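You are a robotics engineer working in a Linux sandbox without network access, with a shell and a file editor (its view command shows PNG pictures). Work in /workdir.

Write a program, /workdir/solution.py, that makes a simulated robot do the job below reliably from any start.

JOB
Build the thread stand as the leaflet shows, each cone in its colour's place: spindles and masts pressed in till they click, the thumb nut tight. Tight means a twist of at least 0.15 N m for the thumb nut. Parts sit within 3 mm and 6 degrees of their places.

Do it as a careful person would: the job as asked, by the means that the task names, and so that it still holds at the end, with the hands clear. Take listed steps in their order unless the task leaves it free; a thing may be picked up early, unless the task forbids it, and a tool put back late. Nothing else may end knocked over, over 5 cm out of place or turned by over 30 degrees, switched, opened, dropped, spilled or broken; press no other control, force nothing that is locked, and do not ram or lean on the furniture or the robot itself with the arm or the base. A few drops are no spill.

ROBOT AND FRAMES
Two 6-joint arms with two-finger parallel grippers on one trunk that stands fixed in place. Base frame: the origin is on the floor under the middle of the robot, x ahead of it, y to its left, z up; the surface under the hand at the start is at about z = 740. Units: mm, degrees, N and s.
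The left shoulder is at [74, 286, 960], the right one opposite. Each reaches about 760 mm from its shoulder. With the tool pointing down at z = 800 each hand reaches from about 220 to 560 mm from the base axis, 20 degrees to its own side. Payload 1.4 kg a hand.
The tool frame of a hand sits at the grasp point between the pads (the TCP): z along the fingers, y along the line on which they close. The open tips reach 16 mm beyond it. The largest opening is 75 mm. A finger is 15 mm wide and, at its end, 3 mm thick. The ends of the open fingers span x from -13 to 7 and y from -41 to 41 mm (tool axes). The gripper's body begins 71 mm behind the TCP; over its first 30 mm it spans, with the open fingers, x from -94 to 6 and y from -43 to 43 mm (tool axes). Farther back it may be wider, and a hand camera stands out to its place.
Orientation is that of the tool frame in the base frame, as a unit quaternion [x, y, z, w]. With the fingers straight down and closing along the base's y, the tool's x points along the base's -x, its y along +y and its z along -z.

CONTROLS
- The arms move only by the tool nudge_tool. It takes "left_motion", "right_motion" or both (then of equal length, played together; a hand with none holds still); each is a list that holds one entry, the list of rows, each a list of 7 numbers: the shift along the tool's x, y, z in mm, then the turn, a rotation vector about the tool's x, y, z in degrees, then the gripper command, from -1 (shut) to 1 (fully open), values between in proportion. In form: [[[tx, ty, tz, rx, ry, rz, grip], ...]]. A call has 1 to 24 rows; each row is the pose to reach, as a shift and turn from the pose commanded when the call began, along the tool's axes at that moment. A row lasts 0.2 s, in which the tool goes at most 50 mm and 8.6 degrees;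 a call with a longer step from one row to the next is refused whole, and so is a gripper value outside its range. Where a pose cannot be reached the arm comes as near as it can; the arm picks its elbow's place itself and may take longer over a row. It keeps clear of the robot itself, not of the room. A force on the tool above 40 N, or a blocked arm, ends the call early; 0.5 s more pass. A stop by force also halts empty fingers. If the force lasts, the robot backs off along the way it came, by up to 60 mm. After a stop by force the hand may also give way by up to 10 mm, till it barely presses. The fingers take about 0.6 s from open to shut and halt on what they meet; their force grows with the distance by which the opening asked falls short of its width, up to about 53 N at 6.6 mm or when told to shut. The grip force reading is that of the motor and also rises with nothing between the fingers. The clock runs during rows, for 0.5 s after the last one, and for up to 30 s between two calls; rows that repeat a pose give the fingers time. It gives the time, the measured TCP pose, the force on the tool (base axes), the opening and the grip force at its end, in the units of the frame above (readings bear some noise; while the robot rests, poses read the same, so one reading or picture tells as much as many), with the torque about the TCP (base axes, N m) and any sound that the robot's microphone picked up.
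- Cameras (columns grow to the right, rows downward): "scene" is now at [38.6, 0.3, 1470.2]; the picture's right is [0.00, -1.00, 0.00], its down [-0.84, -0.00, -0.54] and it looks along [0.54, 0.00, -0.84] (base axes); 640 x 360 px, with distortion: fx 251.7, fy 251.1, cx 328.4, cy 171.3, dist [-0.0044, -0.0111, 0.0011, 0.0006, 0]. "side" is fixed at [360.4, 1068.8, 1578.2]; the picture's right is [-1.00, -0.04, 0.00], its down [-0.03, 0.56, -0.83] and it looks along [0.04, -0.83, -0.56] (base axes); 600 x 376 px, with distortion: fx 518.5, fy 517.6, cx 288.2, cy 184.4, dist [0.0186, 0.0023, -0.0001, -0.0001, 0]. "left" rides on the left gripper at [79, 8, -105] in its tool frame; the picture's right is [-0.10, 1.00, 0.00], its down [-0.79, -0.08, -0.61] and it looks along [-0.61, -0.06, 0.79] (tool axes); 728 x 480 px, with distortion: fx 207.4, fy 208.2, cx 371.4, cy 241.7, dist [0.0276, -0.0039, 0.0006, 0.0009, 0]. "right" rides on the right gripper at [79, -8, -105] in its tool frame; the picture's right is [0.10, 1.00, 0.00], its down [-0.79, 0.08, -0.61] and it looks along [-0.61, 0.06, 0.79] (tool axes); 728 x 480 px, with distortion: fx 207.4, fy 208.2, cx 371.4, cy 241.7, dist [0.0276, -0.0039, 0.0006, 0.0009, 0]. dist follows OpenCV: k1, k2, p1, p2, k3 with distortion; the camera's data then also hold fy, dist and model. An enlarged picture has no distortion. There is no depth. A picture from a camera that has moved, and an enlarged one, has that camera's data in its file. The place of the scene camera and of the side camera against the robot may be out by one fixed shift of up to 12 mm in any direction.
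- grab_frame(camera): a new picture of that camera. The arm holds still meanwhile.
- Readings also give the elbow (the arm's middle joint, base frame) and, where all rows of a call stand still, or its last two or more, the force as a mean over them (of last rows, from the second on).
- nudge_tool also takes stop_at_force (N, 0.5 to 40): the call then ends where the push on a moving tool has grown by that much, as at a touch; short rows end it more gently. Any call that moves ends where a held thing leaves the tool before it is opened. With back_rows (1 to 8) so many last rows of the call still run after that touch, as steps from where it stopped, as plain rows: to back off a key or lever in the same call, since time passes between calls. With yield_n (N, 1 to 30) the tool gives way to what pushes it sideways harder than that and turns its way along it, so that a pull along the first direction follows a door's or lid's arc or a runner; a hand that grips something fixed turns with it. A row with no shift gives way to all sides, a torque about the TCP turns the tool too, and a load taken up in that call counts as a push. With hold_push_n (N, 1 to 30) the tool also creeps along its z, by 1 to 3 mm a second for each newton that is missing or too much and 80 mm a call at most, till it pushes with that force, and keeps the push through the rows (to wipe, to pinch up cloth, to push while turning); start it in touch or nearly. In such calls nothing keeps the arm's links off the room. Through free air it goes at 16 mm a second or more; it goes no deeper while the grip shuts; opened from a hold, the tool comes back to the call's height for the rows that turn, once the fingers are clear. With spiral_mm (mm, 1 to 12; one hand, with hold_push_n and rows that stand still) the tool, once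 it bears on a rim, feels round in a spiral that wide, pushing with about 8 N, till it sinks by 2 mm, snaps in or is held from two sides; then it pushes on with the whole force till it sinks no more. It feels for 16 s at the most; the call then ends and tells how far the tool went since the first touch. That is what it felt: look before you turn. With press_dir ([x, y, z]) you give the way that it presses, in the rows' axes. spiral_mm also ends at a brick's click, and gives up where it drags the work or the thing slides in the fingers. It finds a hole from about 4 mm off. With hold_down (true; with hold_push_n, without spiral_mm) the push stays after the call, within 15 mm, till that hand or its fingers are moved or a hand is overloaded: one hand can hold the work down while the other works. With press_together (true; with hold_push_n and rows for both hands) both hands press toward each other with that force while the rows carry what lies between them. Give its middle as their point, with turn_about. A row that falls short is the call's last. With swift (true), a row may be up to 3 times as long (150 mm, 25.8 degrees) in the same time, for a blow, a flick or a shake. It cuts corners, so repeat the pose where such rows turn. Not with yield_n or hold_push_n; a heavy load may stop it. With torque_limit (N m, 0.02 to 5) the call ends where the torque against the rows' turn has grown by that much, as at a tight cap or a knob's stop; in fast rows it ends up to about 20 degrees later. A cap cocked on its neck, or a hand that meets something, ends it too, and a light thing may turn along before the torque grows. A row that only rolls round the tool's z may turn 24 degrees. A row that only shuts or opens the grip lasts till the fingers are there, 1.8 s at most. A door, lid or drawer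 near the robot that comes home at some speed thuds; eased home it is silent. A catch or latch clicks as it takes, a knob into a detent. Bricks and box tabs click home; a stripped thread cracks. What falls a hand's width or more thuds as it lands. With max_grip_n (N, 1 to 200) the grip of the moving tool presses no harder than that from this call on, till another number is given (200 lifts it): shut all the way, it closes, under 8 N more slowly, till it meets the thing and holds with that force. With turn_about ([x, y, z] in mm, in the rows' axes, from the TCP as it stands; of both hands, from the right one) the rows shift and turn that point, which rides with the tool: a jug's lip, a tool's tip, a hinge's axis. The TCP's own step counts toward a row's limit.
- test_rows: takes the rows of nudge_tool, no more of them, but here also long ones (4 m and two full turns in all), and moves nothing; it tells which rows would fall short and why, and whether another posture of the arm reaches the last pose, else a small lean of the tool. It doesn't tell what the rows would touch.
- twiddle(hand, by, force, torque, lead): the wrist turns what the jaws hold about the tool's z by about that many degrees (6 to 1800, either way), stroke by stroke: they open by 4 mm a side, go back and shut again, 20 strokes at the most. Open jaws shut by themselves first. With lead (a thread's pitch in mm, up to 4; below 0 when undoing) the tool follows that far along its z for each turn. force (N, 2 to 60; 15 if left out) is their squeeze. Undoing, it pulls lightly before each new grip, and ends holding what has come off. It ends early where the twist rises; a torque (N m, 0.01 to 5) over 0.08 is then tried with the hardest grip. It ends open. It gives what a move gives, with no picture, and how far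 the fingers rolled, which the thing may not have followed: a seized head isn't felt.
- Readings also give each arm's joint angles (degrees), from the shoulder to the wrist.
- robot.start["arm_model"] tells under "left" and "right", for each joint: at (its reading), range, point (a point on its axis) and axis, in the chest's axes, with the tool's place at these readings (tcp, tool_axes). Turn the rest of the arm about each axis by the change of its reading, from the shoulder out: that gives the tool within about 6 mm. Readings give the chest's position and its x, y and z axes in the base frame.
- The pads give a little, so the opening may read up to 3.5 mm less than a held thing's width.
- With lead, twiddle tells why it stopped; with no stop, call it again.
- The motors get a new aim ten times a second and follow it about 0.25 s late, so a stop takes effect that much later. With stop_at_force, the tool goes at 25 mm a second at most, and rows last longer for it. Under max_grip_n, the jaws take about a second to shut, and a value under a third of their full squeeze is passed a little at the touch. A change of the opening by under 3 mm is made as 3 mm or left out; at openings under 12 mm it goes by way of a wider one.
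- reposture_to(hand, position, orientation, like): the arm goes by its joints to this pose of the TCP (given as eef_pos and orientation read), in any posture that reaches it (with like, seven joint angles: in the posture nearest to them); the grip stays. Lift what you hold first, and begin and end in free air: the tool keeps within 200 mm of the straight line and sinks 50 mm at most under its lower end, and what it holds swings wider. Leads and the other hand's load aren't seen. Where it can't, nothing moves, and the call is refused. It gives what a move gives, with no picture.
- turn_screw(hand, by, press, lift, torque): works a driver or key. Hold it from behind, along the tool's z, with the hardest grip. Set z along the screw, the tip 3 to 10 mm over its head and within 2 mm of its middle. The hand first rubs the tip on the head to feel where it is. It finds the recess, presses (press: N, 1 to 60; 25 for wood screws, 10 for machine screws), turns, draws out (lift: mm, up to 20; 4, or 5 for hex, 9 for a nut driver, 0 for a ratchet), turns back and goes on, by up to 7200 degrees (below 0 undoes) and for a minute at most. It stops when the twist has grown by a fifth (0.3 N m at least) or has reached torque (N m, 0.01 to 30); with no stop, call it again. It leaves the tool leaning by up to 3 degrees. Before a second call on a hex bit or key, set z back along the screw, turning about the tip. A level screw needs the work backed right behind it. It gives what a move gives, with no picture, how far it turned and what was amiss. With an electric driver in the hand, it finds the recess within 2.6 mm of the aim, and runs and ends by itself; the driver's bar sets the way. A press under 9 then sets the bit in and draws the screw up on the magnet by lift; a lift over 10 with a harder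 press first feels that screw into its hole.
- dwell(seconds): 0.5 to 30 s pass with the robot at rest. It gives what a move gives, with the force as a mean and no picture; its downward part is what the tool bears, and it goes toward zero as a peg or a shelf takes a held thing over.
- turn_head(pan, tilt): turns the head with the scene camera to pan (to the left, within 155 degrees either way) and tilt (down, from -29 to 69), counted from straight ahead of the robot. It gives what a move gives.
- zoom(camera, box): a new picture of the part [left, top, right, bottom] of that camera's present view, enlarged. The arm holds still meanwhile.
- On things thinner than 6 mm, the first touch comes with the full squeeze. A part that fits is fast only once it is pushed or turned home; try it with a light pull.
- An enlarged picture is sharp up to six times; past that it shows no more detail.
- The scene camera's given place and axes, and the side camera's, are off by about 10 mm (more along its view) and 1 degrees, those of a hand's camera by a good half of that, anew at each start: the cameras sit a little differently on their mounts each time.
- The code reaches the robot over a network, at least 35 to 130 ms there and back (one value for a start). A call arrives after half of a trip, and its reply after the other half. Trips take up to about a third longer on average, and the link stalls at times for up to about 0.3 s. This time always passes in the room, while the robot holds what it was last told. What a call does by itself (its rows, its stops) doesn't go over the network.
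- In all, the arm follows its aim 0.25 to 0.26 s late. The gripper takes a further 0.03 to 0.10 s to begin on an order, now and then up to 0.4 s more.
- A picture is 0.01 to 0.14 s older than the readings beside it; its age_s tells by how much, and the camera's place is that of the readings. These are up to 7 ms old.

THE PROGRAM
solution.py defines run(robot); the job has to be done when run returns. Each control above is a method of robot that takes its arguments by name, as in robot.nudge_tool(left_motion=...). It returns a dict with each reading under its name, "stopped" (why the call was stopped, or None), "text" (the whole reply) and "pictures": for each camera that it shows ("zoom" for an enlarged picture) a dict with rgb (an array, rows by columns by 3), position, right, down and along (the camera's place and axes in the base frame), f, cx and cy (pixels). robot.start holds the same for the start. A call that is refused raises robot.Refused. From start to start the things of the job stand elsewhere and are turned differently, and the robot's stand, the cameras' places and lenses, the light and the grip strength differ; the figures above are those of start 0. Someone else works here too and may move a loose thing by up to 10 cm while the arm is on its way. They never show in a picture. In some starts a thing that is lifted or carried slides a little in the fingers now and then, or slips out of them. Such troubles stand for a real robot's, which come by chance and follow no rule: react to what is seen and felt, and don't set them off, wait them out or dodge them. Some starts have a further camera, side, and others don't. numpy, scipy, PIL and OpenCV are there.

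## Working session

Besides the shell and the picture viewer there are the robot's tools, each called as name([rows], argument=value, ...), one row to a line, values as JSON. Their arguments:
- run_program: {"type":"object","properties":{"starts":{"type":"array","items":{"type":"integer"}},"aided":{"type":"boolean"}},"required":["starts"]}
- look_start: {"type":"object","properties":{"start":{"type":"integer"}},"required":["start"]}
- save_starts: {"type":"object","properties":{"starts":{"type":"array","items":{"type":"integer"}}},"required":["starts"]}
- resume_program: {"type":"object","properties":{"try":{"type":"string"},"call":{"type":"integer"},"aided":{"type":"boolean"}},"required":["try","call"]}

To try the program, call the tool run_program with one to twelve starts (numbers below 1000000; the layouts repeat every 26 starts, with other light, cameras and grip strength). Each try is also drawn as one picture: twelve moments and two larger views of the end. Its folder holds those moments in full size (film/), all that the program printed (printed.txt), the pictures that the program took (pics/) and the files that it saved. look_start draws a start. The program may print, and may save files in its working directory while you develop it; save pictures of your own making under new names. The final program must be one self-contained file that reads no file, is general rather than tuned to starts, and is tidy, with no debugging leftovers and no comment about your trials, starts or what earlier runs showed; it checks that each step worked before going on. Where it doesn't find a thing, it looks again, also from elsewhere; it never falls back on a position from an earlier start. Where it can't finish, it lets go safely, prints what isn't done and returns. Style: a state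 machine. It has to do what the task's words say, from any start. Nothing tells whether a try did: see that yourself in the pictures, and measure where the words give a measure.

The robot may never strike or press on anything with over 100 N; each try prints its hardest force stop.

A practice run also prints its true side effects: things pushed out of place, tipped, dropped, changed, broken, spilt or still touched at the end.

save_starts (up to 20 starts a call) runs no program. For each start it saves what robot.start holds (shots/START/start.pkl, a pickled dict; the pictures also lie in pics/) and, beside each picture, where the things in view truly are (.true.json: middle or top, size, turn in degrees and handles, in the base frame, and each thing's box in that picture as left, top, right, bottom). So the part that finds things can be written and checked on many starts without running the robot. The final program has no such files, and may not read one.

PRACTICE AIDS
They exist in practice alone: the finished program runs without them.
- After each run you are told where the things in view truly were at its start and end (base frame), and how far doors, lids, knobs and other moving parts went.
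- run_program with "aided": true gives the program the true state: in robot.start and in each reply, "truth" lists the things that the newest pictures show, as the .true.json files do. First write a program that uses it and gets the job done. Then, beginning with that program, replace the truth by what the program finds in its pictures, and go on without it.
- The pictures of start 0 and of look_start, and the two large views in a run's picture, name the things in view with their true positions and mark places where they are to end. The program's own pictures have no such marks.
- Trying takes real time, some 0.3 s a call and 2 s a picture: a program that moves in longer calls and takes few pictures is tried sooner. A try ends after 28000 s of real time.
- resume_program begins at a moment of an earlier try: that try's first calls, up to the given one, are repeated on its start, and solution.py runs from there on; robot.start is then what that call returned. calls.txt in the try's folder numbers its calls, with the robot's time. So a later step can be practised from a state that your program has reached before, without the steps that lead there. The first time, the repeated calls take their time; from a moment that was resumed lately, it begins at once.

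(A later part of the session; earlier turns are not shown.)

```bash
cd /workdir; cat src/55_plan.py src/58_search.py
```

```text
# ---------------------------------------------------------------- choosing grips

def lying(foot_radius, top_radius, length):
    """The pose of a tapered part on its side."""
    slope = np.degrees(np.arctan2(foot_radius - top_radius, length))
    return frame(about(1, 90 + slope), (0, 0, foot_radius * np.cos(np.radians(slope))))


def capsized(height):
    return frame(about(1, 180), (0, 0, height))


class Kind:
    """How parts of one kind are held, how they may rest, and how they go into their places.

    A hold is a point on the part, the bearing from which the fingers come, the part's width there,
    the point between the fingers that meets it, and a price.
    """

    def __init__(self, name, turn, holds, pitch, force, rests, lead, within,
                 free=99.0, level=0.0, near=3.5, drop=0.0, proud=0.0, snaps=False):
        self.name = name
        self.spins = spin(np.arange(0, 360, turn))
        self.round = turn < 90
        self.holds, self.pitch, self.force, self.rests = holds, pitch, force, rests
        self.lead, self.within, self.free, self.level, self.near = lead, within, free, level, near
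        self.drop, self.proud, self.snaps = drop, proud, snaps

    def grips(self):
        """Tool poses in the part's axes, their widths and their prices."""
        part, found = [Body(self.name, np.eye(4))], []
        for point, azimuth, width, pad, price in self.holds:
            pitch = self.pitch + np.arange(-180, 180, 7.5)
            R = aimed(azimuth, pitch)
            tools = frame(R, np.subtract(point, R @ np.array(pad, float)))
            finger = FINGER_BALLS + (0, width / 2 + 7, 0, 0)
            balls = np.vstack([finger, finger * (1, -1, 1, 1), PALM_BALLS, (84, 0, -111, 28)])
            free = clearance(apply(tools, balls[:, :3]), balls[:, 3], part) > 1
            prices = price + np.minimum(((pitch - self.pitch) / 22) ** 2, 5)
            found += [(t, width, p) for t, p in zip(tools[free], prices[free])]
        return tuple(np.array(x) for x in zip(*found))


FLAT = np.eye(4)
DEEP, MIDWAY, TIP = (-2, 0, 2), (0, 0, 7), (2, 0, 11)
GUIDE_HOLDS = [(point, azimuth + way, width, pad, price) for way in (0, 180) for point, azimuth, width, pad, price in (
    ((0, 0, 11), 0, 23.5, MIDWAY, 0), ((-30, 0, 8), 0, 15.2, TIP, 1.5),
    ((-SOCKET_X, -30, 8), 90, 18, TIP, 2.5), ((-SOCKET_X, 30, 8), 90, 18, TIP, 2.5))]
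KINDS = {kind.name: kind for kind in (
    Kind('base', 360, [((SOCKET_X, 0, 36), 0, 31, MIDWAY, 0)], pitch=50, force=200, rests=[FLAT], lead=0, within=2.0),
    Kind('spindle', 10, [((0, 0, 52), 0, 8, DEEP, 0), ((0, 0, 52), 0, 8, (3, 0, 13), 3)],
         pitch=50, force=200, rests=[frame(about(1, 92), (0, 0, 7.3))], lead=14, within=1.1, level=2, snaps=True),
    Kind('dish', 10, [((0, 0, 8.5), 0, 58, TIP, 0), ((-7, 0, 8.5), 0, 57, TIP, 4)],
         pitch=45, force=20, rests=[FLAT, capsized(11)], lead=86, within=2.0, free=2.5, near=1.0),
    Kind('holder', 11.25, [((0, 0, 32), 0, 29, DEEP, 0), ((0, 0, 30), 0, 28, MIDWAY, 1.5)],
         pitch=45, force=40, rests=[FLAT, lying(15.9, 12.6, 40), capsized(45)], lead=83, within=1.5, drop=24),
    Kind('cone', 10, [((0, 0, 72), 0, 44, DEEP, 0), ((0, 0, 55), 0, 47, DEEP, 1), ((0, 0, 86), 0, 42, MIDWAY, 2)],
         pitch=40, force=25, rests=[FLAT, lying(27.9, 19.6, 96)], lead=83, within=2.5, free=0, drop=6),
    Kind('black mast', 90, [((0, 0, 118), 0, 18, DEEP, 0), ((0, 0, 122), 0, 18, MIDWAY, 1), ((0, 0, 80), 0, 18, TIP, 3)],
         pitch=42, force=200, rests=[frame(about(1, 90), (0, 0, 9))], lead=22.5, within=1.0, level=2, snaps=True),
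    Kind('silver mast', 90, [((0, 0, 55), 0, 16, DEEP, 0), ((0, 0, 80), 0, 16, DEEP, 1), ((0, 0, 65), 0, 16, TIP, 3)],
         pitch=42, force=200, rests=[frame(about(1, 90), (0, 0, 8))], lead=22.5, within=1.0, level=2, snaps=True),
    Kind('guide', 360, GUIDE_HOLDS,
         pitch=45, force=40, rests=[FLAT, frame(about(1, 184), (0, 0, 15.8))], lead=37, within=1.0, proud=1),
    Kind('collar', 10, [((0, 0, 5.5), 0, 22, TIP, 0), ((0, 0, 6), 0, 22, (3, 0, 13), 2)],
         pitch=45, force=25, rests=[FLAT, lying(11, 11, 8)], lead=21.5, within=0.7, near=5, drop=6, proud=3),
    Kind('nut', 10, [((0, 0, 10.5), 0, 25, (1, 0, 9), 0)],
         pitch=45, force=25, rests=[FLAT, lying(12.3, 12.3, 14), capsized(14.2)], lead=13, within=0.7, level=6, near=2, proud=6),
)}


def opening(width):
    return min(OPEN, width + 22)


class Reach:
    """One checked way to hold a part at a site: by which arm and grip, and from where the hand comes."""

    def __init__(self, arm, grip, width, tool, standoff, drop=0.0, price=0.0):
        self.arm, self.grip, self.width, self.tool = arm, grip, width, tool
        self.standoff, self.drop, self.price = standoff, drop, price


class Site:
    """A pose of a part, and the price of each way (arm and grip) to hold it there.

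    The part leaves or enters the site straight from above. A part in a hand keeps its present grip.
    """

    def __init__(self, world, part, pose, lift=0.0, drop=0.0):
        self.world, self.part, self.pose, self.drop = world, part, pose, drop
        self.rise = EZ * (max(lift, 10) + 10)
        kind = KINDS[part.kind]
        self.grips, self.widths, prices = kind.grips
        holder = next((arm for arm in world.arms if arm.load is part), None)
        if holder:
            self.grips, self.widths, prices = (inv(part.pose) @ holder.tool.pose)[None], [holder.gap + 1], np.zeros(1)
        self.tools = pose @ kind.spins @ self.grips[:, None]
        self.prices = np.concatenate([self.estimate(arm) + (prices[:, None] / 2 if holder in (None, arm) else np.inf)
                                      for arm in world.arms])
        self.price = self.prices.min(1)
        self.reaches = {}

    def estimate(self, arm):
        tools = self.tools
        outward = unit((self.pose[:3, 3] - arm.root) * (1, 1, 0))
        likely = ((tools[..., 2, 2] < 0.05) & (np.abs(tools[..., 2, 1]) < 0.62) & (tools[..., :3, 2] @ outward > -0.6)
                  & (apply(tools, arm.model.mount()[:3, 3])[..., 2] > TABLE_TOP + 12))
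        prices = np.full(tools.shape[:2], np.inf)
        if likely.any():
            q = arm.model.solve(np.stack([tools[likely], moved(tools[likely], self.rise)]))
            room = slack(q).min(0)
            price = (8 / (np.maximum(room, 0) + 2) + ((q[0, :, 4] - 90) / 60) ** 2 + (q[0, :, 5] / 130) ** 2
                     + (tools[likely][:, 2, 1] / 0.4) ** 2 + (np.maximum(36 - q[1, :, 2], 0) / 8) ** 2)
            prices[likely] = np.where(room > 0, price, np.inf)
        return prices

    def check(self, way):
        """Looks for a free approach for this way of holding, and settles its price."""
        arm, grip = self.world.arms[way // len(self.grips)], way % len(self.grips)
        spins = [k for k in np.argsort(self.prices[way]) if np.isfinite(self.prices[way, k])][:14]
        best = None
        for k in spins:
            if best and self.prices[way, k] >= best.price:
                break
            reach = self.approach(arm, grip, self.tools[grip, k], self.prices[way, k])
            if reach and (not best or reach.price < best.price):
                best = reach
        self.reaches[way] = best
        self.price[way] = best.price if best else np.inf

    def best(self):
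        """The cheapest way that has a free approach, or None."""
        while np.isfinite(self.price.min()) and self.price.argmin() not in self.reaches:
            self.check(self.price.argmin())
        return self.reaches.get(self.price.argmin())

    def approach(self, arm, grip, tool, price):
        width, other = self.widths[grip], self.world.other(arm)
        rest = [b for b in self.world.obstacles(arm, [self.part]) if b.kind != 'limb' and not b.rides(other.eye)]
        floors = [b for b in rest if b.kind in ('table', 'mat', 'base')]
        rest = [b for b in rest if b not in floors and b.kind != 'clutter']

        def room(tools, gap, extra=()):
            q = arm.model.solve(np.array(tools))
            if slack(q).min() < 0:
                return -1.0
            balls = arm.balls(q, gap)
            if clearance(*balls, floors).min() < 0.4:
                return -1.0
            return clearance(*balls, [*rest, *extra]).min()

        for drop in np.arange(0, self.drop + 1, 3):
            low = moved(tool, unit(self.rise) * drop)
            gap = min(room([low], opening(width)), room([moved(tool, self.rise * t) for t in (0.5, 1)], width))
            if gap > 1.5:
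                break
        else:
            return None
        itself = [Body(self.part.kind, self.pose)]
        for standoff in (-45 * tool[:3, 2], 40 * unit(EZ - tool[:3, 2]), 40 * EZ, -45 * unit(tool[:3, 2] * (1, 1, 0))):
            way_in = room([moved(low, standoff * t) for t in (0.25, 0.5, 0.75, 1)], opening(width), itself)
            if way_in > 1.5:
                hand = arm.balls(arm.model.solve(np.array([low, moved(low, standoff / 2)])), opening(width))
                brush = max(4 - clearance(*hand, self.world.clutter).min(), 0)
                price += 6 / min(gap, way_in) + drop / 8 + brush / 2
                return Reach(arm, self.grips[grip], width, tool, standoff, drop, price)
        return None


def cheapest_chain(sites):
    """The ways and sites that take a part from the first site to the second; None if there are none."""
    count = len(sites)
    for _ in range(900):
        prices = np.array([site.price for site in sites]) + 4
        graph = np.full((count + prices.shape[1],) * 2, np.inf)
        graph[:count, count:], graph[count:, :count] = prices, prices.T
        length, after = dijkstra(graph, indices=1, return_predecessors=True)
        if not np.isfinite(length[0]):
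            return None
        chain = [0]
        while chain[-1] != 1:
            chain.append(after[chain[-1]])
        links = [(sites[min(pair)], max(pair) - count) for pair in zip(chain, chain[1:])]
        unchecked = [(site, way) for site, way in links if way not in site.reaches]
        if not unchecked:
            return [(site, site.reaches[way]) for site, way in links]
        for site, way in unchecked:
            site.check(way)
    return None


def spare_sites(world, part, count=90):
    """Free places within easy reach where the part could be put down for a new grip."""
    kind, draw = KINDS[part.kind], world.dice.uniform
    others = [b for b in world.things() if b not in (part, world.mat)]
    front = world.mat.at[0] - MAT_HALF[0]
    poses = [pose for pose in part.onward if clearance(apply(pose, part.shape.beads)[None], 0.0, others)[0] > 8]
    for rest in [rest for rest in kind.rests if rest is FLAT or (abs(rest[2, 2]) < 0.5 and part.axis[2] < 0.9)]:
        spots = np.c_[draw(front + 25, 620, 700), draw(-560, 560, 700), np.full(700, MAT_TOP)]
        tried = frame(about(2, draw(0, 360, 700)), spots) @ frame(p=-apply(rest, part.shape.ball[0]) * (1, 1, 0)) @ rest
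        beads = apply(tried, part.shape.beads)
        beyond = world.off_mat(beads)[0]
        tried[beyond.min(1) > 0, 2, 3] -= MAT_TOP - TABLE_TOP
        beside = (beyond.min(1) > 12) & (beyond.max(1) < 130) & (beads[..., 0].min(1) > front + 5)
        flat = (beyond.max(1) < -5) | beside
        room = clearance(beads, 0.0, others, 60.0)
        distance = norm(np.abs(spots[:, :2]) - ROOT[:2], axis=1)
        order = np.argsort(np.abs(distance - 380) / 4 - room + draw(0, 25, 700))
        share = 14 if kind.round and rest is FLAT else count
        poses += [tried[k] for k in order if flat[k] and room[k] > 14][:share]
    return [Site(world, part, pose) for pose in poses]


def seat_site(world, part, seat):
    kind = KINDS[part.kind]
    return Site(world, part, seat.pose, kind.lead, kind.drop)


class Move:
    """A part's next move: how it is taken, and where and how it is put. Without a seat it is only put down."""

    def __init__(self, part, chain, seat):
        self.part = part
        (self.source, self.taking), (self.target, self.putting) = chain[:2]
        self.seat = seat if len(chain) == 2 else None
        self.price = sum(reach.price + 4 for _, reach in chain)
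        self.onward = [site.pose for site, _ in chain[3:-1:2]]
        self.attempts = 0


def plan(world, parts, seat):
    """The cheapest move that brings one of the parts to the seat, or nearer to it; None if there is none."""
    ends = [[Site(world, part, part.pose, part.sunk), seat_site(world, part, seat)] for part in parts if part.name == seat.name]
    moves = []
    for spare in (False, True):
        for source, target in ends:
            if source.best() and not any(spare and move.price < 21 for move in moves):
                chain = cheapest_chain([source, target] + (spare_sites(world, source.part) if spare else []))
                moves += [Move(source.part, chain, seat)] if chain else []
    return min(moves, key=lambda move: move.price, default=None)


def plan_clearing(world, parts):
    """A move that takes away a loose neighbour which keeps the hands from one of these parts, or None."""
    for part in parts:
        for neighbour in sorted(world.loose(), key=lambda p: norm(p.middle - part.middle))[1:4]:
            without = copy.copy(world)
            without.parts = [p for p in world.parts if p is not neighbour]
            if not Site(without, part, part.pose, part.sunk).best():
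                continue
            source = Site(world, neighbour, neighbour.pose, neighbour.sunk)
            for site in spare_sites(world, neighbour):
                chain = norm(site.pose[:3, 3] - part.middle) > 150 and cheapest_chain([source, site])
                if chain:
                    return Move(neighbour, chain, None)
    return None
# ---------------------------------------------------------------- looking round

OVERVIEW = np.array([(250, -680, 740), (250, 720, 740), (900, 680, 740), (900, -560, 740), (980, 0, 1020)])
SEARCH_ORDER = ('navy cone', 'pink cone', 'yellow cone', 'holder', 'dish', 'guide', 'collar', 'nut',
                'black mast', 'silver mast', 'spindle')
CALIBRATION_POSES = (((420, 200, 990), -10, 70, 0), ((520, 120, 1010), -40, 55, 30), ((480, 330, 980), -30, 65, -50))


def aim_head(world, pan):
    """Turns the head to the table and finds the mat, from which everything else is measured."""
    link = world.link
    link.call('turn_head', pan=pan, tilt=55)
    picture = link.call('grab_frame', camera='scene')['pictures']['scene']
    world.head = Camera(link, 'scene', Body('lens', camera_pose(picture)), picture)
    view = world.head.mosaic(OVERVIEW)
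    world.mat = find_mat(view)
    return view


def survey(world, view):
    """Brings the world up to date with a view of the whole table."""
    scan = Scan(world, view)
    scan.find_base()
    if not world.leaflet:
        world.leaflet = next((body for _, body in scan.upright('leaflet', 120, 2, np.arange(-40, 41, 4))), None)
    scan.review()
    scan.find_stock()
    scan.find_parts(SEARCH_ORDER)
    world.clutter = scan.clutter()
    dev_survey(world, view)  #DEV


def undisturbed(world):
    """Whether a glance with the head shows the base and the loose parts where they were."""
    bodies = [world.base, *world.loose()]
    view = world.head.closeup(np.vstack([apply(b.pose, b.shape.tips) for b in bodies]), 10)
    found = [Trace(view, body, world.scenery(view.eye), 2.0).support(2.0) for body in bodies]
    say('glance', ' '.join(f'{b.kind[:3]}{e.mean():.2f}/{len(e)}' for b, e in zip(bodies, found) if len(e) and e.mean() < 0.6))  #DEV
    return all(len(edges) < 30 or edges.mean() > 0.33 for edges in found)


def search(world, name):
    """Looks for a part with the hand cameras, from one side after another."""
    spots = [p.middle for p in world.phantoms if p.name == name][-1:]
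    spots += list(apply(world.mat.pose, [(x, y, 0) for x in (130, -80) for y in (-130, 130, -380, 380)]))
    for spot in spots:
        for arm in sorted(world.arms, key=lambda arm: norm(arm.root - spot)):
            world.park(world.other(arm))
            if world.watch(arm, spot + level(circle(30, count=8), 25), dips=(42, 70), distances=(200, 320)):
                view = arm.camera.mosaic(spot + level(circle(190, count=12), 0), 400.0)
                world.locate([view])
                with contextlib.suppress(Setback):
                    Scan(world, view).find_parts([name])
                break
        if world.loose(name):
            return True
    return False


def calibrate(world, arm):
    """Learns where the arm's camera is: on the hand by the fingers, in the room by the things on the mat."""
    lens, glimpses, located = Body('lens', np.eye(4)), [], 0
    arm.set_gap(OPEN)
    world.park(world.other(arm))
    for place, azimuth, pitch, roll in CALIBRATION_POSES:
        place = np.multiply(place, (1, arm.side, 1)) + EY * world.base.at[1]
        world.travel(arm, arm.model.solve(frame(aimed(azimuth * arm.side, pitch, roll * arm.side), place)))
        world.base_play = BASE_PUSHED
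        located += world.locate([arm.camera.whole()])
        tips = apply(arm.tool.pose, [(x, y, z) for y in (-42, 42) for x, z in ((6, 16), (-30, -15), (6, -30))])
        glimpses.append(arm.camera.closeup(tips, 12))
        glimpses[-1].eye = lens
    lens.pose = arm.model.mount()
    H = np.eye(len(arm.model.values))[Calibration.MOUNT]
    fingers = [Body(f.kind, f.local) for f in arm.fingers]
    fit = Fit(list(itertools.product(glimpses, fingers)), {lens: arm.model.doubt(H)}).search().refine()
    dev_fit('fingers', fit)  #DEV
    if located < 2 or fit.support()[0] < 0.6:
        raise Setback(f'the {arm.name} camera cannot find its place')
    arm.model.learn(H, *fit.outcome(lens))
    arm.update()
```

```bash
cd /workdir; cat src/57_survey.py src/95_dev.py
```

```text
# ---------------------------------------------------------------- searching pictures for things

# A colour is a line in (red less green, blue less green, lightness), counted from the mat's tone, and its width.
COLOURS = {
    'green': ((-0.25, -0.3, -0.4), (-0.58, -0.46, -0.4), (0.12, 0.12, 0.8)),
    'navy': ((0.08, 0.17, -0.3), (0.0, 0.48, -0.3), (0.08, 0.08, 0.8)),
    'pink': ((0.3, 0.18, 0.2), (0.9, 0.46, -0.1), (0.11, 0.09, 0.8)),
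    'yellow': ((0.1, -0.42, 0.2), (0.28, -0.95, -0.2), (0.1, 0.1, 0.8)),
    'brass': ((0.22, -0.55, -0.8), (0.34, -0.95, -0.3), (0.11, 0.13, 0.8)),
    'glare': ((0.07, -0.1, 0.5), (0.12, -0.6, 0.3), (0.06, 0.06, 0.12)),
    'red': ((0.75, -0.1, -0.4), (1.15, -0.2, -0.4), (0.14, 0.12, 0.8)),
    'wood': ((0.15, -0.22, 0.3), (0.25, -0.33, -0.3), (0.05, 0.06, 0.4)),
    'white': ((0.12, -0.11, -0.35), (0.1, -0.08, 0.5), (0.04, 0.05, 0.2)),
    'grey': ((0.09, -0.05, -0.7), (0.11, -0.08, 0.3), (0.035, 0.045, 0.3)),
    'slate': ((0.09, -0.02, -0.9), (0.1, -0.02, -0.1), (0.035, 0.04, 0.3)),
    'black': ((0.08, -0.04, -1.2), (0.12, -0.09, -0.6), (0.05, 0.06, 0.2)),
}
PAINT = {'base': ['black'], 'leaflet': ['white'], 'spindle block': ['wood'], 'mast block': ['wood'],
         'spindle': ['grey'], 'dish': ['green'], 'holder': ['white'], 'navy cone': ['navy'], 'pink cone': ['pink'],
         'yellow cone': ['yellow'], 'black mast': ['black'], 'silver mast': ['grey'], 'guide': ['red'],
         'collar': ['slate'], 'nut': ['brass', 'glare']}
BLOCKS = {'spindle': ('spindle block', 3.8), 'black mast': ('mast block', 3.0), 'silver mast': ('mast block', 3.0)}
CELL = 2.0
PLAN = np.dstack(np.meshgrid(np.arange(270, 1300, CELL), np.arange(-760, 860, CELL), [MAT_TOP], indexing='ij'))
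WORKPLACE = (np.abs(PLAN[..., 0] - 605) < 315) & (np.abs(PLAN[..., 1]) < 740)
EYE_DOUBT = spread(14, 1.5)
PEG_HEIGHT, CLUTTER_HEIGHT = 8.0, 25.0


def blurred(image, mm):
    return cv2.GaussianBlur(np.float32(image), (0, 0), mm / CELL)


def likeness(tint, colour):
    """From 0 to 1: how near each tint is to the colour."""
    a, b, width = np.float32(COLOURS[colour])
    way, off = (b - a) / width, (tint - a) / width
    off -= np.clip(off @ way / (way @ way), 0, 1)[..., None] * way
    return np.exp(-((off ** 2).sum(-1) / 3) ** 2)


def find_mat(view):
    """Finds the pale blue mat, and by its outline the true pose of the camera."""
    blue = view.tone[..., 2] - view.tone[..., 0]
    mask = cv2.morphologyEx(np.uint8(blue > np.percentile(blue, 93) - 0.2), cv2.MORPH_OPEN, np.ones((9, 9)))
    plan = view.sample(np.float32(mask), view.project(PLAN[::4, ::4])[0]) * view.covers(PLAN[::4, ::4])
    offsets = np.dstack(np.meshgrid(*[np.arange(-60, 61) * 4 * CELL] * 2, indexing='ij'))
    found = []
    for turn in range(-30, 31, 2):
        beyond = (np.abs(offsets @ about(2, turn)[:2, :2]) - MAT_HALF).max(2)
        match = cv2.filter2D(plan, -1, np.float32(2 * (beyond < 0) - (beyond < 30)), borderType=cv2.BORDER_CONSTANT)
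        found.append((match.max(), shift(*PLAN[::4, ::4].reshape(-1, 3)[match.argmax()]) @ spin(turn)))
    mat = Body('mat', max(found, key=lambda entry: entry[0])[1])
    sketch = copy.copy(view)
    sketch.tone = cv2.GaussianBlur(np.float32(np.dstack([mask] * 3)), (0, 0), 0.8)
    fit = Fit([(sketch, mat)], {view.eye: EYE_DOUBT, mat: spread((15, 15, 0), (0, 0, 1.5))})
    fit.search().refine((12, 8, 5, 3, 2)).pairs = [(view, mat)]
    if fit.refine((2, 1.5, 1)).support()[0] < 0.55:
        raise Setback('the mat was not found')
    return mat


class Scan:
    """A view laid out on the table's plan, where things are sought by colour and proven by their edges."""

    def __init__(self, world, view):
        self.world, self.view = world, view
        self.tone = view.sample(view.tone, view.project(PLAN)[0])
        self.seen = view.covers(PLAN)
        self.on_mat = world.off_mat(PLAN)[0]
        bare = self.open_ground() & (self.on_mat < -8)
        if bare.sum() < 300:
            raise Setback('too little of the mat is in view')
        mixing = np.float32([[1, 0, 1 / 3], [-1, -1, 1 / 3], [0, 1, 1 / 3]])
        self.tint = (self.tone - np.median(self.tone[bare], axis=0)) @ mixing
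        self.sharp = (norm(np.dstack(np.gradient(self.tone, axis=(0, 1))), axis=2) > 0.13) & (np.abs(self.on_mat) > 4)

    def cast(self, points):
        """The cells (column, row) of the plan before which these points appear."""
        eye = self.view.eye.at
        ground = eye + (points - eye) * (eye[2] - MAT_TOP) / np.maximum(eye[2] - points[..., 2:], 20)
        return ((ground - PLAN[0, 0]) / CELL)[..., 1::-1]

    def draw(self, canvas, shape, pose, corner=(0, 0)):
        for corners in shape.corners:
            cells = np.clip(self.cast(apply(pose, corners)) - corner, -3000, 3000)
            cv2.fillConvexPoly(canvas, cv2.convexHull(np.int32(cells * 16)), 1, shift=4)
        return canvas

    def open_ground(self, but=()):
        """The cells that are in view and that nothing known hides."""
        known = np.zeros(self.seen.shape, np.uint8)
        for body in self.world.scenery(self.view.eye):
            if body.kind != 'mat' and body not in but and self.view.faces(body):
                self.draw(known, body.shape, body.pose)
        return self.seen & (cv2.dilate(known, np.ones((3, 3))) == 0)

    def evidence(self, name, but=()):
        """For each cell: 1 if it has this thing's colour, -1 if not, 0 if it cannot be seen."""
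        return (2 * np.max([likeness(self.tint, colour) for colour in PAINT[name]], axis=0) - 1) * self.open_ground(but)

    def spots(self, evidence, size, count):
        """The middles of sharply outlined patches of about this size that have the colour, the clearest first."""
        colour = np.maximum(evidence, 0) * (np.abs(self.on_mat) > 2.5)
        score = (blurred(colour, size / 2) - 0.8 * blurred(colour, min(size * 1.5, 120))) * WORKPLACE
        score *= np.minimum(blurred(self.sharp * (evidence != 0), size / 2) * size / 3, 1)
        peaks = (score == cv2.dilate(score, np.ones((int(size / CELL) * 2 + 1,) * 2))) & (score > 0.04)
        return PLAN[peaks][np.argsort(-score[peaks])][:count]

    def placed(self, shape, R, spot):
        """The pose, turned by R and resting on the ground, in which the shape's middle appears before the spot."""
        ray = spot - self.view.eye.at
        height = (MAT_TOP + TABLE_TOP) / 2 + R[2] @ shape.ball[0] - (shape.tips @ R[2]).min()
        for _ in range(2):
            middle = spot + ray * (height - spot[2]) / ray[2]
            pose = self.world.grounded(shape, frame(R, middle - R @ shape.ball[0]))
            height = apply(pose, shape.ball[0])[2]
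        return moved(pose, (spot + ray * (height - spot[2]) / ray[2] - middle) * (1, 1, 0))

    def match(self, evidence, shape, pose, play):
        """How well the shape's silhouette fits the evidence at best within so many millimetres, and the shift to there."""
        cells = self.cast(apply(pose, shape.tips))
        low, high, play = np.int32(cells.min(0)) - 4, np.int32(cells.max(0)) + 6, int(play / CELL)
        if (high - low).max() > 600:
            return -1.0, np.zeros(3)
        inner = self.draw(np.zeros((high - low)[::-1], np.uint8), shape, pose, low)
        band = cv2.dilate(inner, np.ones((7, 7))) - inner
        kernel = np.float32(inner / max(inner.sum(), 1) - 0.5 * band / max(band.sum(), 1))
        around = cv2.warpAffine(evidence, np.c_[np.eye(2), play - low], tuple(int(n) for n in high - low + 2 * play))
        _, best, _, cell = cv2.minMaxLoc(cv2.matchTemplate(around, kernel, cv2.TM_CCORR))
        return best / 1.5, np.array([cell[1] - play, cell[0] - play, 0]) * CELL

    def guesses(self, evidence, shape, turns, spot):
        """Poses near the spot, one for each of the orientations, with their fit to the evidence."""
        found = []
        for R in turns:
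            fit, way = self.match(evidence, shape, self.placed(shape, R, spot), 0.7 * shape.ball[1])
            found.append((fit, self.placed(shape, R, spot + way)))
        return found

    def turns(self, part, spot):
        """The orientations in which the part may rest at the spot; at the mat's edge it may lean."""
        kind, radius = KINDS[part.kind], part.shape.ball[1]
        turns = [about(2, yaw) @ rest[:3, :3] for rest in kind.rests
                 for yaw in ([0] if kind.round and abs(rest[2, 2]) > 0.9 else range(0, 360, 12 if radius > 20 else 20))]
        beyond, outward = self.world.off_mat(spot)
        if abs(beyond) < radius + 15:
            lean = np.cross(EZ, outward) * np.degrees(np.arctan2(6.5, radius))
            turns += [rotation(lean * k) @ R for R in turns if abs(R[2, 2]) > 0.9 for k in (1, 1.8)]
        return turns

    def prove(self, body, evidence, guesses, doubt, tries):
        """Gives the body the guessed pose that explains the most edges, made exact by them; tells how sure that is."""
        guesses = sorted(guesses, key=lambda guess: -guess[0] - 0.08 * (guess[1][2, 2] > 0.5))
        found = [(0.0, 0.0, body.pose)]
        for fit, body.pose in guesses[:tries]:
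            if fit > max(0.2, guesses[0][0] - 0.15) and self.world.gauge([self.view], body, doubt(body), 0.35):
                edges = Trace(self.view, body, self.world.scenery(self.view.eye), 2.0).support(1.2)
                fit = self.match(evidence, body.shape, body.pose, CELL)[0]
                if fit > 0.2 and len(edges) > 40:
                    worth = (edges - 0.35).sum() * (fit + 0.5) * (0.8 if body.axis[2] < -0.5 else 1)
                    found.append((worth, edges.mean() + 0.4 * fit, body.pose))
        _, score, body.pose = max(found, key=lambda entry: entry[0])
        return score

    def doubt(self, part):
        """How far a resting part may be from a guess."""
        if abs(self.world.off_mat(part.middle)[0]) > part.shape.ball[1] + 5:
            return spread((2.5, 2.5, 0.3), (0.7, 0.7, 5))
        ray = np.r_[unit(part.middle - self.view.eye.at), 0, 0, 0]
        return spread((2.5, 2.5, 1), (4, 4, 5)) + np.outer(ray, ray) * 4

    def parts(self, name, count, but=()):
        """Up to so many loose parts of this name that are not known yet, the surest first."""
        evidence, found = self.evidence(name, but), []
        size = np.sort(np.ptp(Part(name, FLAT).shape.tips, axis=0))[1] * 0.6 + 2
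        phantoms = [p for p in self.world.phantoms if p.name == name and self.view.eye is self.world.head.eye]
        for spot in self.spots(evidence, min(size, 30), count + 7):
            if sum(score > 0.95 for score, _ in found) >= count:
                break
            part = Part(name, FLAT)
            guesses = self.guesses(evidence, part.shape, self.turns(part, spot), spot)
            score = self.prove(part, evidence, guesses, self.doubt, 26 if size < 25 else 6)
            score -= 0.3 * sum(norm(p.middle - part.middle) < 15 for p in phantoms)
            say('spot', name, spot, round(max(g[0] for g in guesses), 2), round(score, 2), part.at, angle(part.axis, EZ).round())  #DEV
            part.score = score  #DEV
            twins = [entry for entry in found if norm(part.middle - entry[1].middle) < size]
            if score > max([0.65] + [twin[0] for twin in twins]):
                found = [entry for entry in found if entry not in twins] + [(score, part)]
        return [part for _, part in sorted(found, key=lambda entry: -entry[0])[:count]]

    def upright(self, kind, size, count, yaws):
        """Things of this kind that stand level, with their scores, the best first."""
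        evidence, found = self.evidence(kind), []
        if kind != 'leaflet':
            evidence[self.on_mat > 12] = -1
        for spot in self.spots(evidence, size, count):
            body = Body(kind, FLAT)
            guesses = self.guesses(evidence, body.shape, about(2, yaws), spot)
            score = self.prove(body, evidence, guesses, lambda _: spread((3, 3, 0), (0, 0, 4)), 6)
            say('spot', kind, spot, round(max(g[0] for g in guesses), 2), round(score, 2), body.at, bearing(body.pose[:3, 0]).round())  #DEV
            if score:
                found.append((score, body))
        return sorted(found, key=lambda entry: -entry[0])

    def find_stock(self):
        """Adds the missing spindles and masts that stand in blocks, and these blocks."""
        world, found = self.world, []
        for kind in dict.fromkeys(stand for name, (stand, _) in BLOCKS.items() if world.missing(name)):
            blocks = [block for _, block in self.upright(kind, 16, 9, np.arange(-45, 45, 15))]
            for block in blocks + [b for b in world.fixtures if b.kind == kind]:
                for name in [name for name, (stand, _) in BLOCKS.items() if stand == kind]:
                    stand = Body(kind, block.pose)
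                    part = Part(name, shift(z=BLOCKS[name][1]), KINDS[name].lead, stand)
                    fit = Fit([(self.view, stand), (self.view, part)], {stand: spread((2, 2, 0), (0, 0, 3))},
                              lambda _: [stand, part]).search().refine()
                    part.attach(None)
                    found.append((min(fit.support(part)[0], fit.support(stand)[0] + 0.1), stand, part))
        for score, stand, part in sorted(found, key=lambda entry: -entry[0]):
            if score > 0.5 and world.missing(part.name) and all(norm(p.at - part.at) > 25 for p in world.parts):
                say('stocked', part.name, round(score, 2), stand.at, bearing(stand.pose[:3, 0]).round())  #DEV
                world.fixtures = [b for b in world.fixtures if norm(b.at - stand.at) > 25] + [stand]
                world.parts.append(part)

    def find_parts(self, names):
        """Adds those of these parts that are missing and in view."""
        world = self.world
        for name in names:
            if world.missing(name):
                world.parts += self.parts(name, world.missing(name))
            if world.missing(name) and PAINT[name] != PAINT['base']:
                world.parts += self.parts(name, world.missing(name), but=[world.base])
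        for collar in world.loose('collar'):
            self.seat_on_peg(collar)

    def seat_on_peg(self, collar):
        """The collar is kept on a peg, which it hides from above."""
        pegs = [b for b in self.world.fixtures if b.kind == 'peg']
        ray = collar.at - self.view.eye.at
        raised = moved(collar.pose, ray * (MAT_TOP + PEG_HEIGHT - collar.at[2]) / ray[2])
        if collar.axis[2] > 0.9 and (not pegs or norm(raised[:2, 3] - pegs[0].at[:2]) < 4):
            collar.pose = raised
            if not pegs:
                self.world.fixtures.append(Body('peg', shift(*raised[:2, 3], MAT_TOP)))

    def find_base(self):
        world = self.world
        base = world.base or Body('base', FLAT)
        before = base.pose
        if not world.base or not world.gauge([self.view], base, BASE_PUSHED, 0.6):
            base.pose = shift(z=-1000)
            found = [body.pose for score, body in self.upright('base', 70, 3, np.arange(0, 360, 10)) if score > 0.7]
            base.pose = found[0] if found else before
            if not found:
                raise Setback('the base was not found')
        if norm(change(before, base.pose)) < 2:
            base.pose = before
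        else:
            world.base, world.base_play = base, BASE_PUSHED

    def shows(self, part, least):
        """Whether the part is about where it is thought to be, or cannot be seen from here."""
        probe = len(Trace(self.view, part, self.world.scenery(self.view.eye)).uv)
        before = part.local
        support = self.world.gauge([self.view], part, spread((1.5, 1.5, 1.5), 1.5), least)
        if part.seat or norm(change(before, part.local)[:3]) < 3:
            part.local = before
        return probe < 20 or support > 0

    def review(self):
        """Forgets the parts that are no longer where they were."""
        world = self.world
        uppermost = {tuple(p.seat.local[:2, 3]): p for p in sorted(world.fitted(), key=lambda p: p.seat.step)}
        gone = [p for p in world.loose() if not self.shows(p, 0.5)]
        gone += [p for p in uppermost.values() if not KINDS[p.kind].snaps and not self.shows(p, 0.35)]
        say('gone', [p.name for p in gone])  #DEV
        world.parts = [p for p in world.parts if p not in gone]

    def clutter(self):
        """Low solids round whatever else shows edges on the workplace."""
        ground = cv2.erode(np.uint8(self.open_ground() & WORKPLACE), np.ones((5, 5)))
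        mask = cv2.morphologyEx(ground * self.sharp, cv2.MORPH_CLOSE, np.ones((7, 7)))
        mask = cv2.morphologyEx(mask, cv2.MORPH_OPEN, np.ones((7, 7)))
        found = []
        for outline in cv2.findContours(mask, cv2.RETR_EXTERNAL, cv2.CHAIN_APPROX_SIMPLE)[0]:
            if cv2.contourArea(outline) * CELL ** 2 > 500:
                cells = cv2.approxPolyDP(cv2.convexHull(outline), 1.0, True)[:, 0]
                ring = PLAN[cells[:, 1], cells[:, 0], :2]
                solid = Shape().solid(np.vstack([level(ring, z) for z in (TABLE_TOP, TABLE_TOP + CLUTTER_HEIGHT)]))
                found.append(Body('clutter', FLAT, shape=solid))
        return found
import os, pickle, sys, time
np.set_printoptions(precision=2, suppress=True, linewidth=200)
RESUME = None
DEV = dict(n=0, calls=0, pics=0, t0=time.time(), log=[], truth=None, draw=True)


def say(*a):
    with open('say.txt', 'a') as f:
        print(f'[{DEV["calls"]}]', *a, file=f)


def dev_call(link, control, arguments, reply):
    DEV['calls'] += 1
    DEV['pics'] += len(reply.get('pictures', {}))
    if reply.get('truth'):
        DEV['truth'] = reply['truth']
    known = ('time', 'left_', 'right_', 'chest', 'head', 'right joints', 'left joints', 'picture', 'truth')
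    extra = [l for l in reply['text'].split('\n') if l and not l.startswith(known)]
    if extra and control not in ('zoom', 'grab_frame'):
        say('TEXT', control, ' | '.join(extra)[:400])
    DEV['log'].append((control, arguments, {k: v for k, v in reply.items() if k not in ('pictures', 'truth')}, [a.order.copy() for a in link.arms]))


def dev_fit(tag, fit):
    if sys._getframe(2).f_code.co_name == 'prove':
        return
    DEV['n'] += 1
    traces = fit.traces(4)
    s, n = fit.support()
    say(f'fit{DEV["n"]} {tag} sup {s:.2f}/{n}', ' '.join(f'{m.kind}{fit.outcome(m)[0].round(1).tolist()}' for m in fit.movers if tag != 'locate' or m.kind in ('lens', 'base')).replace(', ', ' '))
    if not DEV['draw'] or sys._getframe(2).f_code.co_name in ('prove', 'shows', 'find_base'):
        return
    os.makedirs('ov', exist_ok=True)
    for k, view in enumerate(dict.fromkeys(v for v, _ in fit.pairs)):
        im = view.rgb[:, :, ::-1].copy()
        for t in traces:
            if t.view is view:
                for uv, s in zip(t.uv, t.support()):
                    u, v = np.rint(uv).astype(int)
                    im[v:v + 2, u:u + 1] = (0, 255, 0) if s > .4 else (0, 0, 255)
        if view.size[0] == 728:
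            im = im[::-1, ::-1].copy()
        cv2.imwrite(f'ov/{DEV["n"]:03d}_{k}_{tag.replace(" ", "")}.jpg', im, [1, 90])


def dev_fill(world, truth):
    black = next(t['centre'] for t in truth if t['name'] == 'black mast')
    x, y = black[:2]
    world.mat = Body('mat', shift(x + 29.2, y + 200.2, MAT_TOP))
    world.base = Body('base', shift(x + 45.4, y + 200, MAT_TOP))
    for t in truth:
        kind = {'cone dish': 'dish', 'cone holder': 'holder', 'thread guide': 'guide', 'spacer collar': 'collar'}.get(t['name'], t['name'])
        kind = 'cone' if 'thread cone' in kind else kind
        c = t['centre']
        b = Part(t['name'].replace(' thread', '') if kind == 'cone' else kind, shift(c[0], c[1], t['foot_top_z'][0]), {'spindle': 14, 'black mast': 22, 'silver mast': 22}.get(kind, 0))
        if 3 < t['tilt'] < 20 and kind == 'dish':
            rel = apply(inv(world.mat.pose), c)[:2]
            k = np.argmax(np.abs(rel) - MAT_HALF)
            b.pose = frame(rotation(np.cross(EZ, np.eye(3)[k] * np.sign(rel[k])) * t['tilt']), c) @ shift(z=-5.5)
        if kind == 'guide':
            b.pose = shift(c[0], c[1], t['foot_top_z'][0]) @ spin(t['yaw'] + 90) @ shift(32, 0, 0)
        world.parts.append(b)
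        stand = {'spindle': 'spindle block', 'black mast': 'mast block', 'silver mast': 'mast block', 'collar': 'peg'}.get(kind)
        if stand:
            world.fixtures.append(Body(stand, shift(c[0], c[1], MAT_TOP)))


class DevPickler(pickle.Pickler):
    def persistent_id(self, o):
        if o is DEV.get('robot'): return 'robot'
        if isinstance(o, Shape):
            return next((('shape', k) for k, v in SHAPES.items() if v is o), None)
        if isinstance(o, np.ndarray) and o.dtype == np.uint8 and o.size > 10000: return 'picture'
        if isinstance(o, type) and o.__module__ == __name__: return ('class', o.__name__)


class DevUnpickler(pickle.Unpickler):
    def persistent_load(self, p):
        return DEV.get('robot') if p == 'robot' else None if p == 'picture' else SHAPES[p[1]] if p[0] == 'shape' else globals()[p[1]]


def dev_load(path):
    return DevUnpickler(open(path, 'rb')).load()


def dev_state(job, state):
    name = state.__name__
    say('STATE', name, 'tries', job.tries, 't', job.world.link.reading['time'])
    if name in ('choose', 'recover', 'screw', 'carry', 'insert', 'survey', 'check'):
        os.makedirs('ck', exist_ok=True)
        trouble, job.trouble = job.trouble, None
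        DevPickler(open(f'ck/{DEV["calls"]}_{name}.pkl', 'wb')).dump((job, name, DEV['calls'], DEV['n'], getattr(trouble, 'part', None)))
        job.trouble = trouble


def dev_trouble(trouble):
    say('TROUBLE', repr(trouble))
    if not isinstance(trouble, Setback):
        import traceback
        say(traceback.format_exc())


def dev_run(robot):
    DEV['robot'] = robot
    try:
        if RESUME:
            job, name, DEV['calls'], DEV['n'], part = dev_load(RESUME)
            job.trouble = Lost(part) if part else None
        else:
            job, name = Job(robot), 'orient'
        job.run(getattr(job, name))
    finally:
        dev_end()
    return True


def dev_survey(world, view):
    im = view.rgb[:, :, ::-1].copy()
    for b in world.things():
        if b.kind == 'clutter':
            cv2.polylines(im, [cv2.convexHull(np.int32(view.project(b.shape.tips)[0]))], True, (255, 0, 255), 2)
            continue
        t = Trace(view, b, world.scenery(view.eye), 3)
        for uv, s in zip(t.uv, t.support()):
            u, v = np.rint(uv).astype(int)
            im[v:v + 2, u:u + 2] = (0, 255, 0) if s > .4 else (0, 0, 255)
    cv2.imwrite(f'survey{DEV["calls"]:04d}.jpg', im, [1, 88])
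    say('SURVEY', 'base', world.base.at, 'missing', [n for n in SEARCH_ORDER if world.missing(n)], 'clutter', len(world.clutter))


def dev_end():
    pickle.dump(DEV['log'], open('log.pkl', 'wb'))
    say('END pics', DEV['pics'], 'real', round(time.time() - DEV['t0']), 'cpu', round(time.process_time()))


def desc(r):
    z = r.tool[:3, 2]
    return f'{r.arm.name[0]} p{np.degrees(np.arcsin(-z[2])):.0f} az{bearing(z):.0f} d{r.drop:.0f} ${r.price:.1f}'
```

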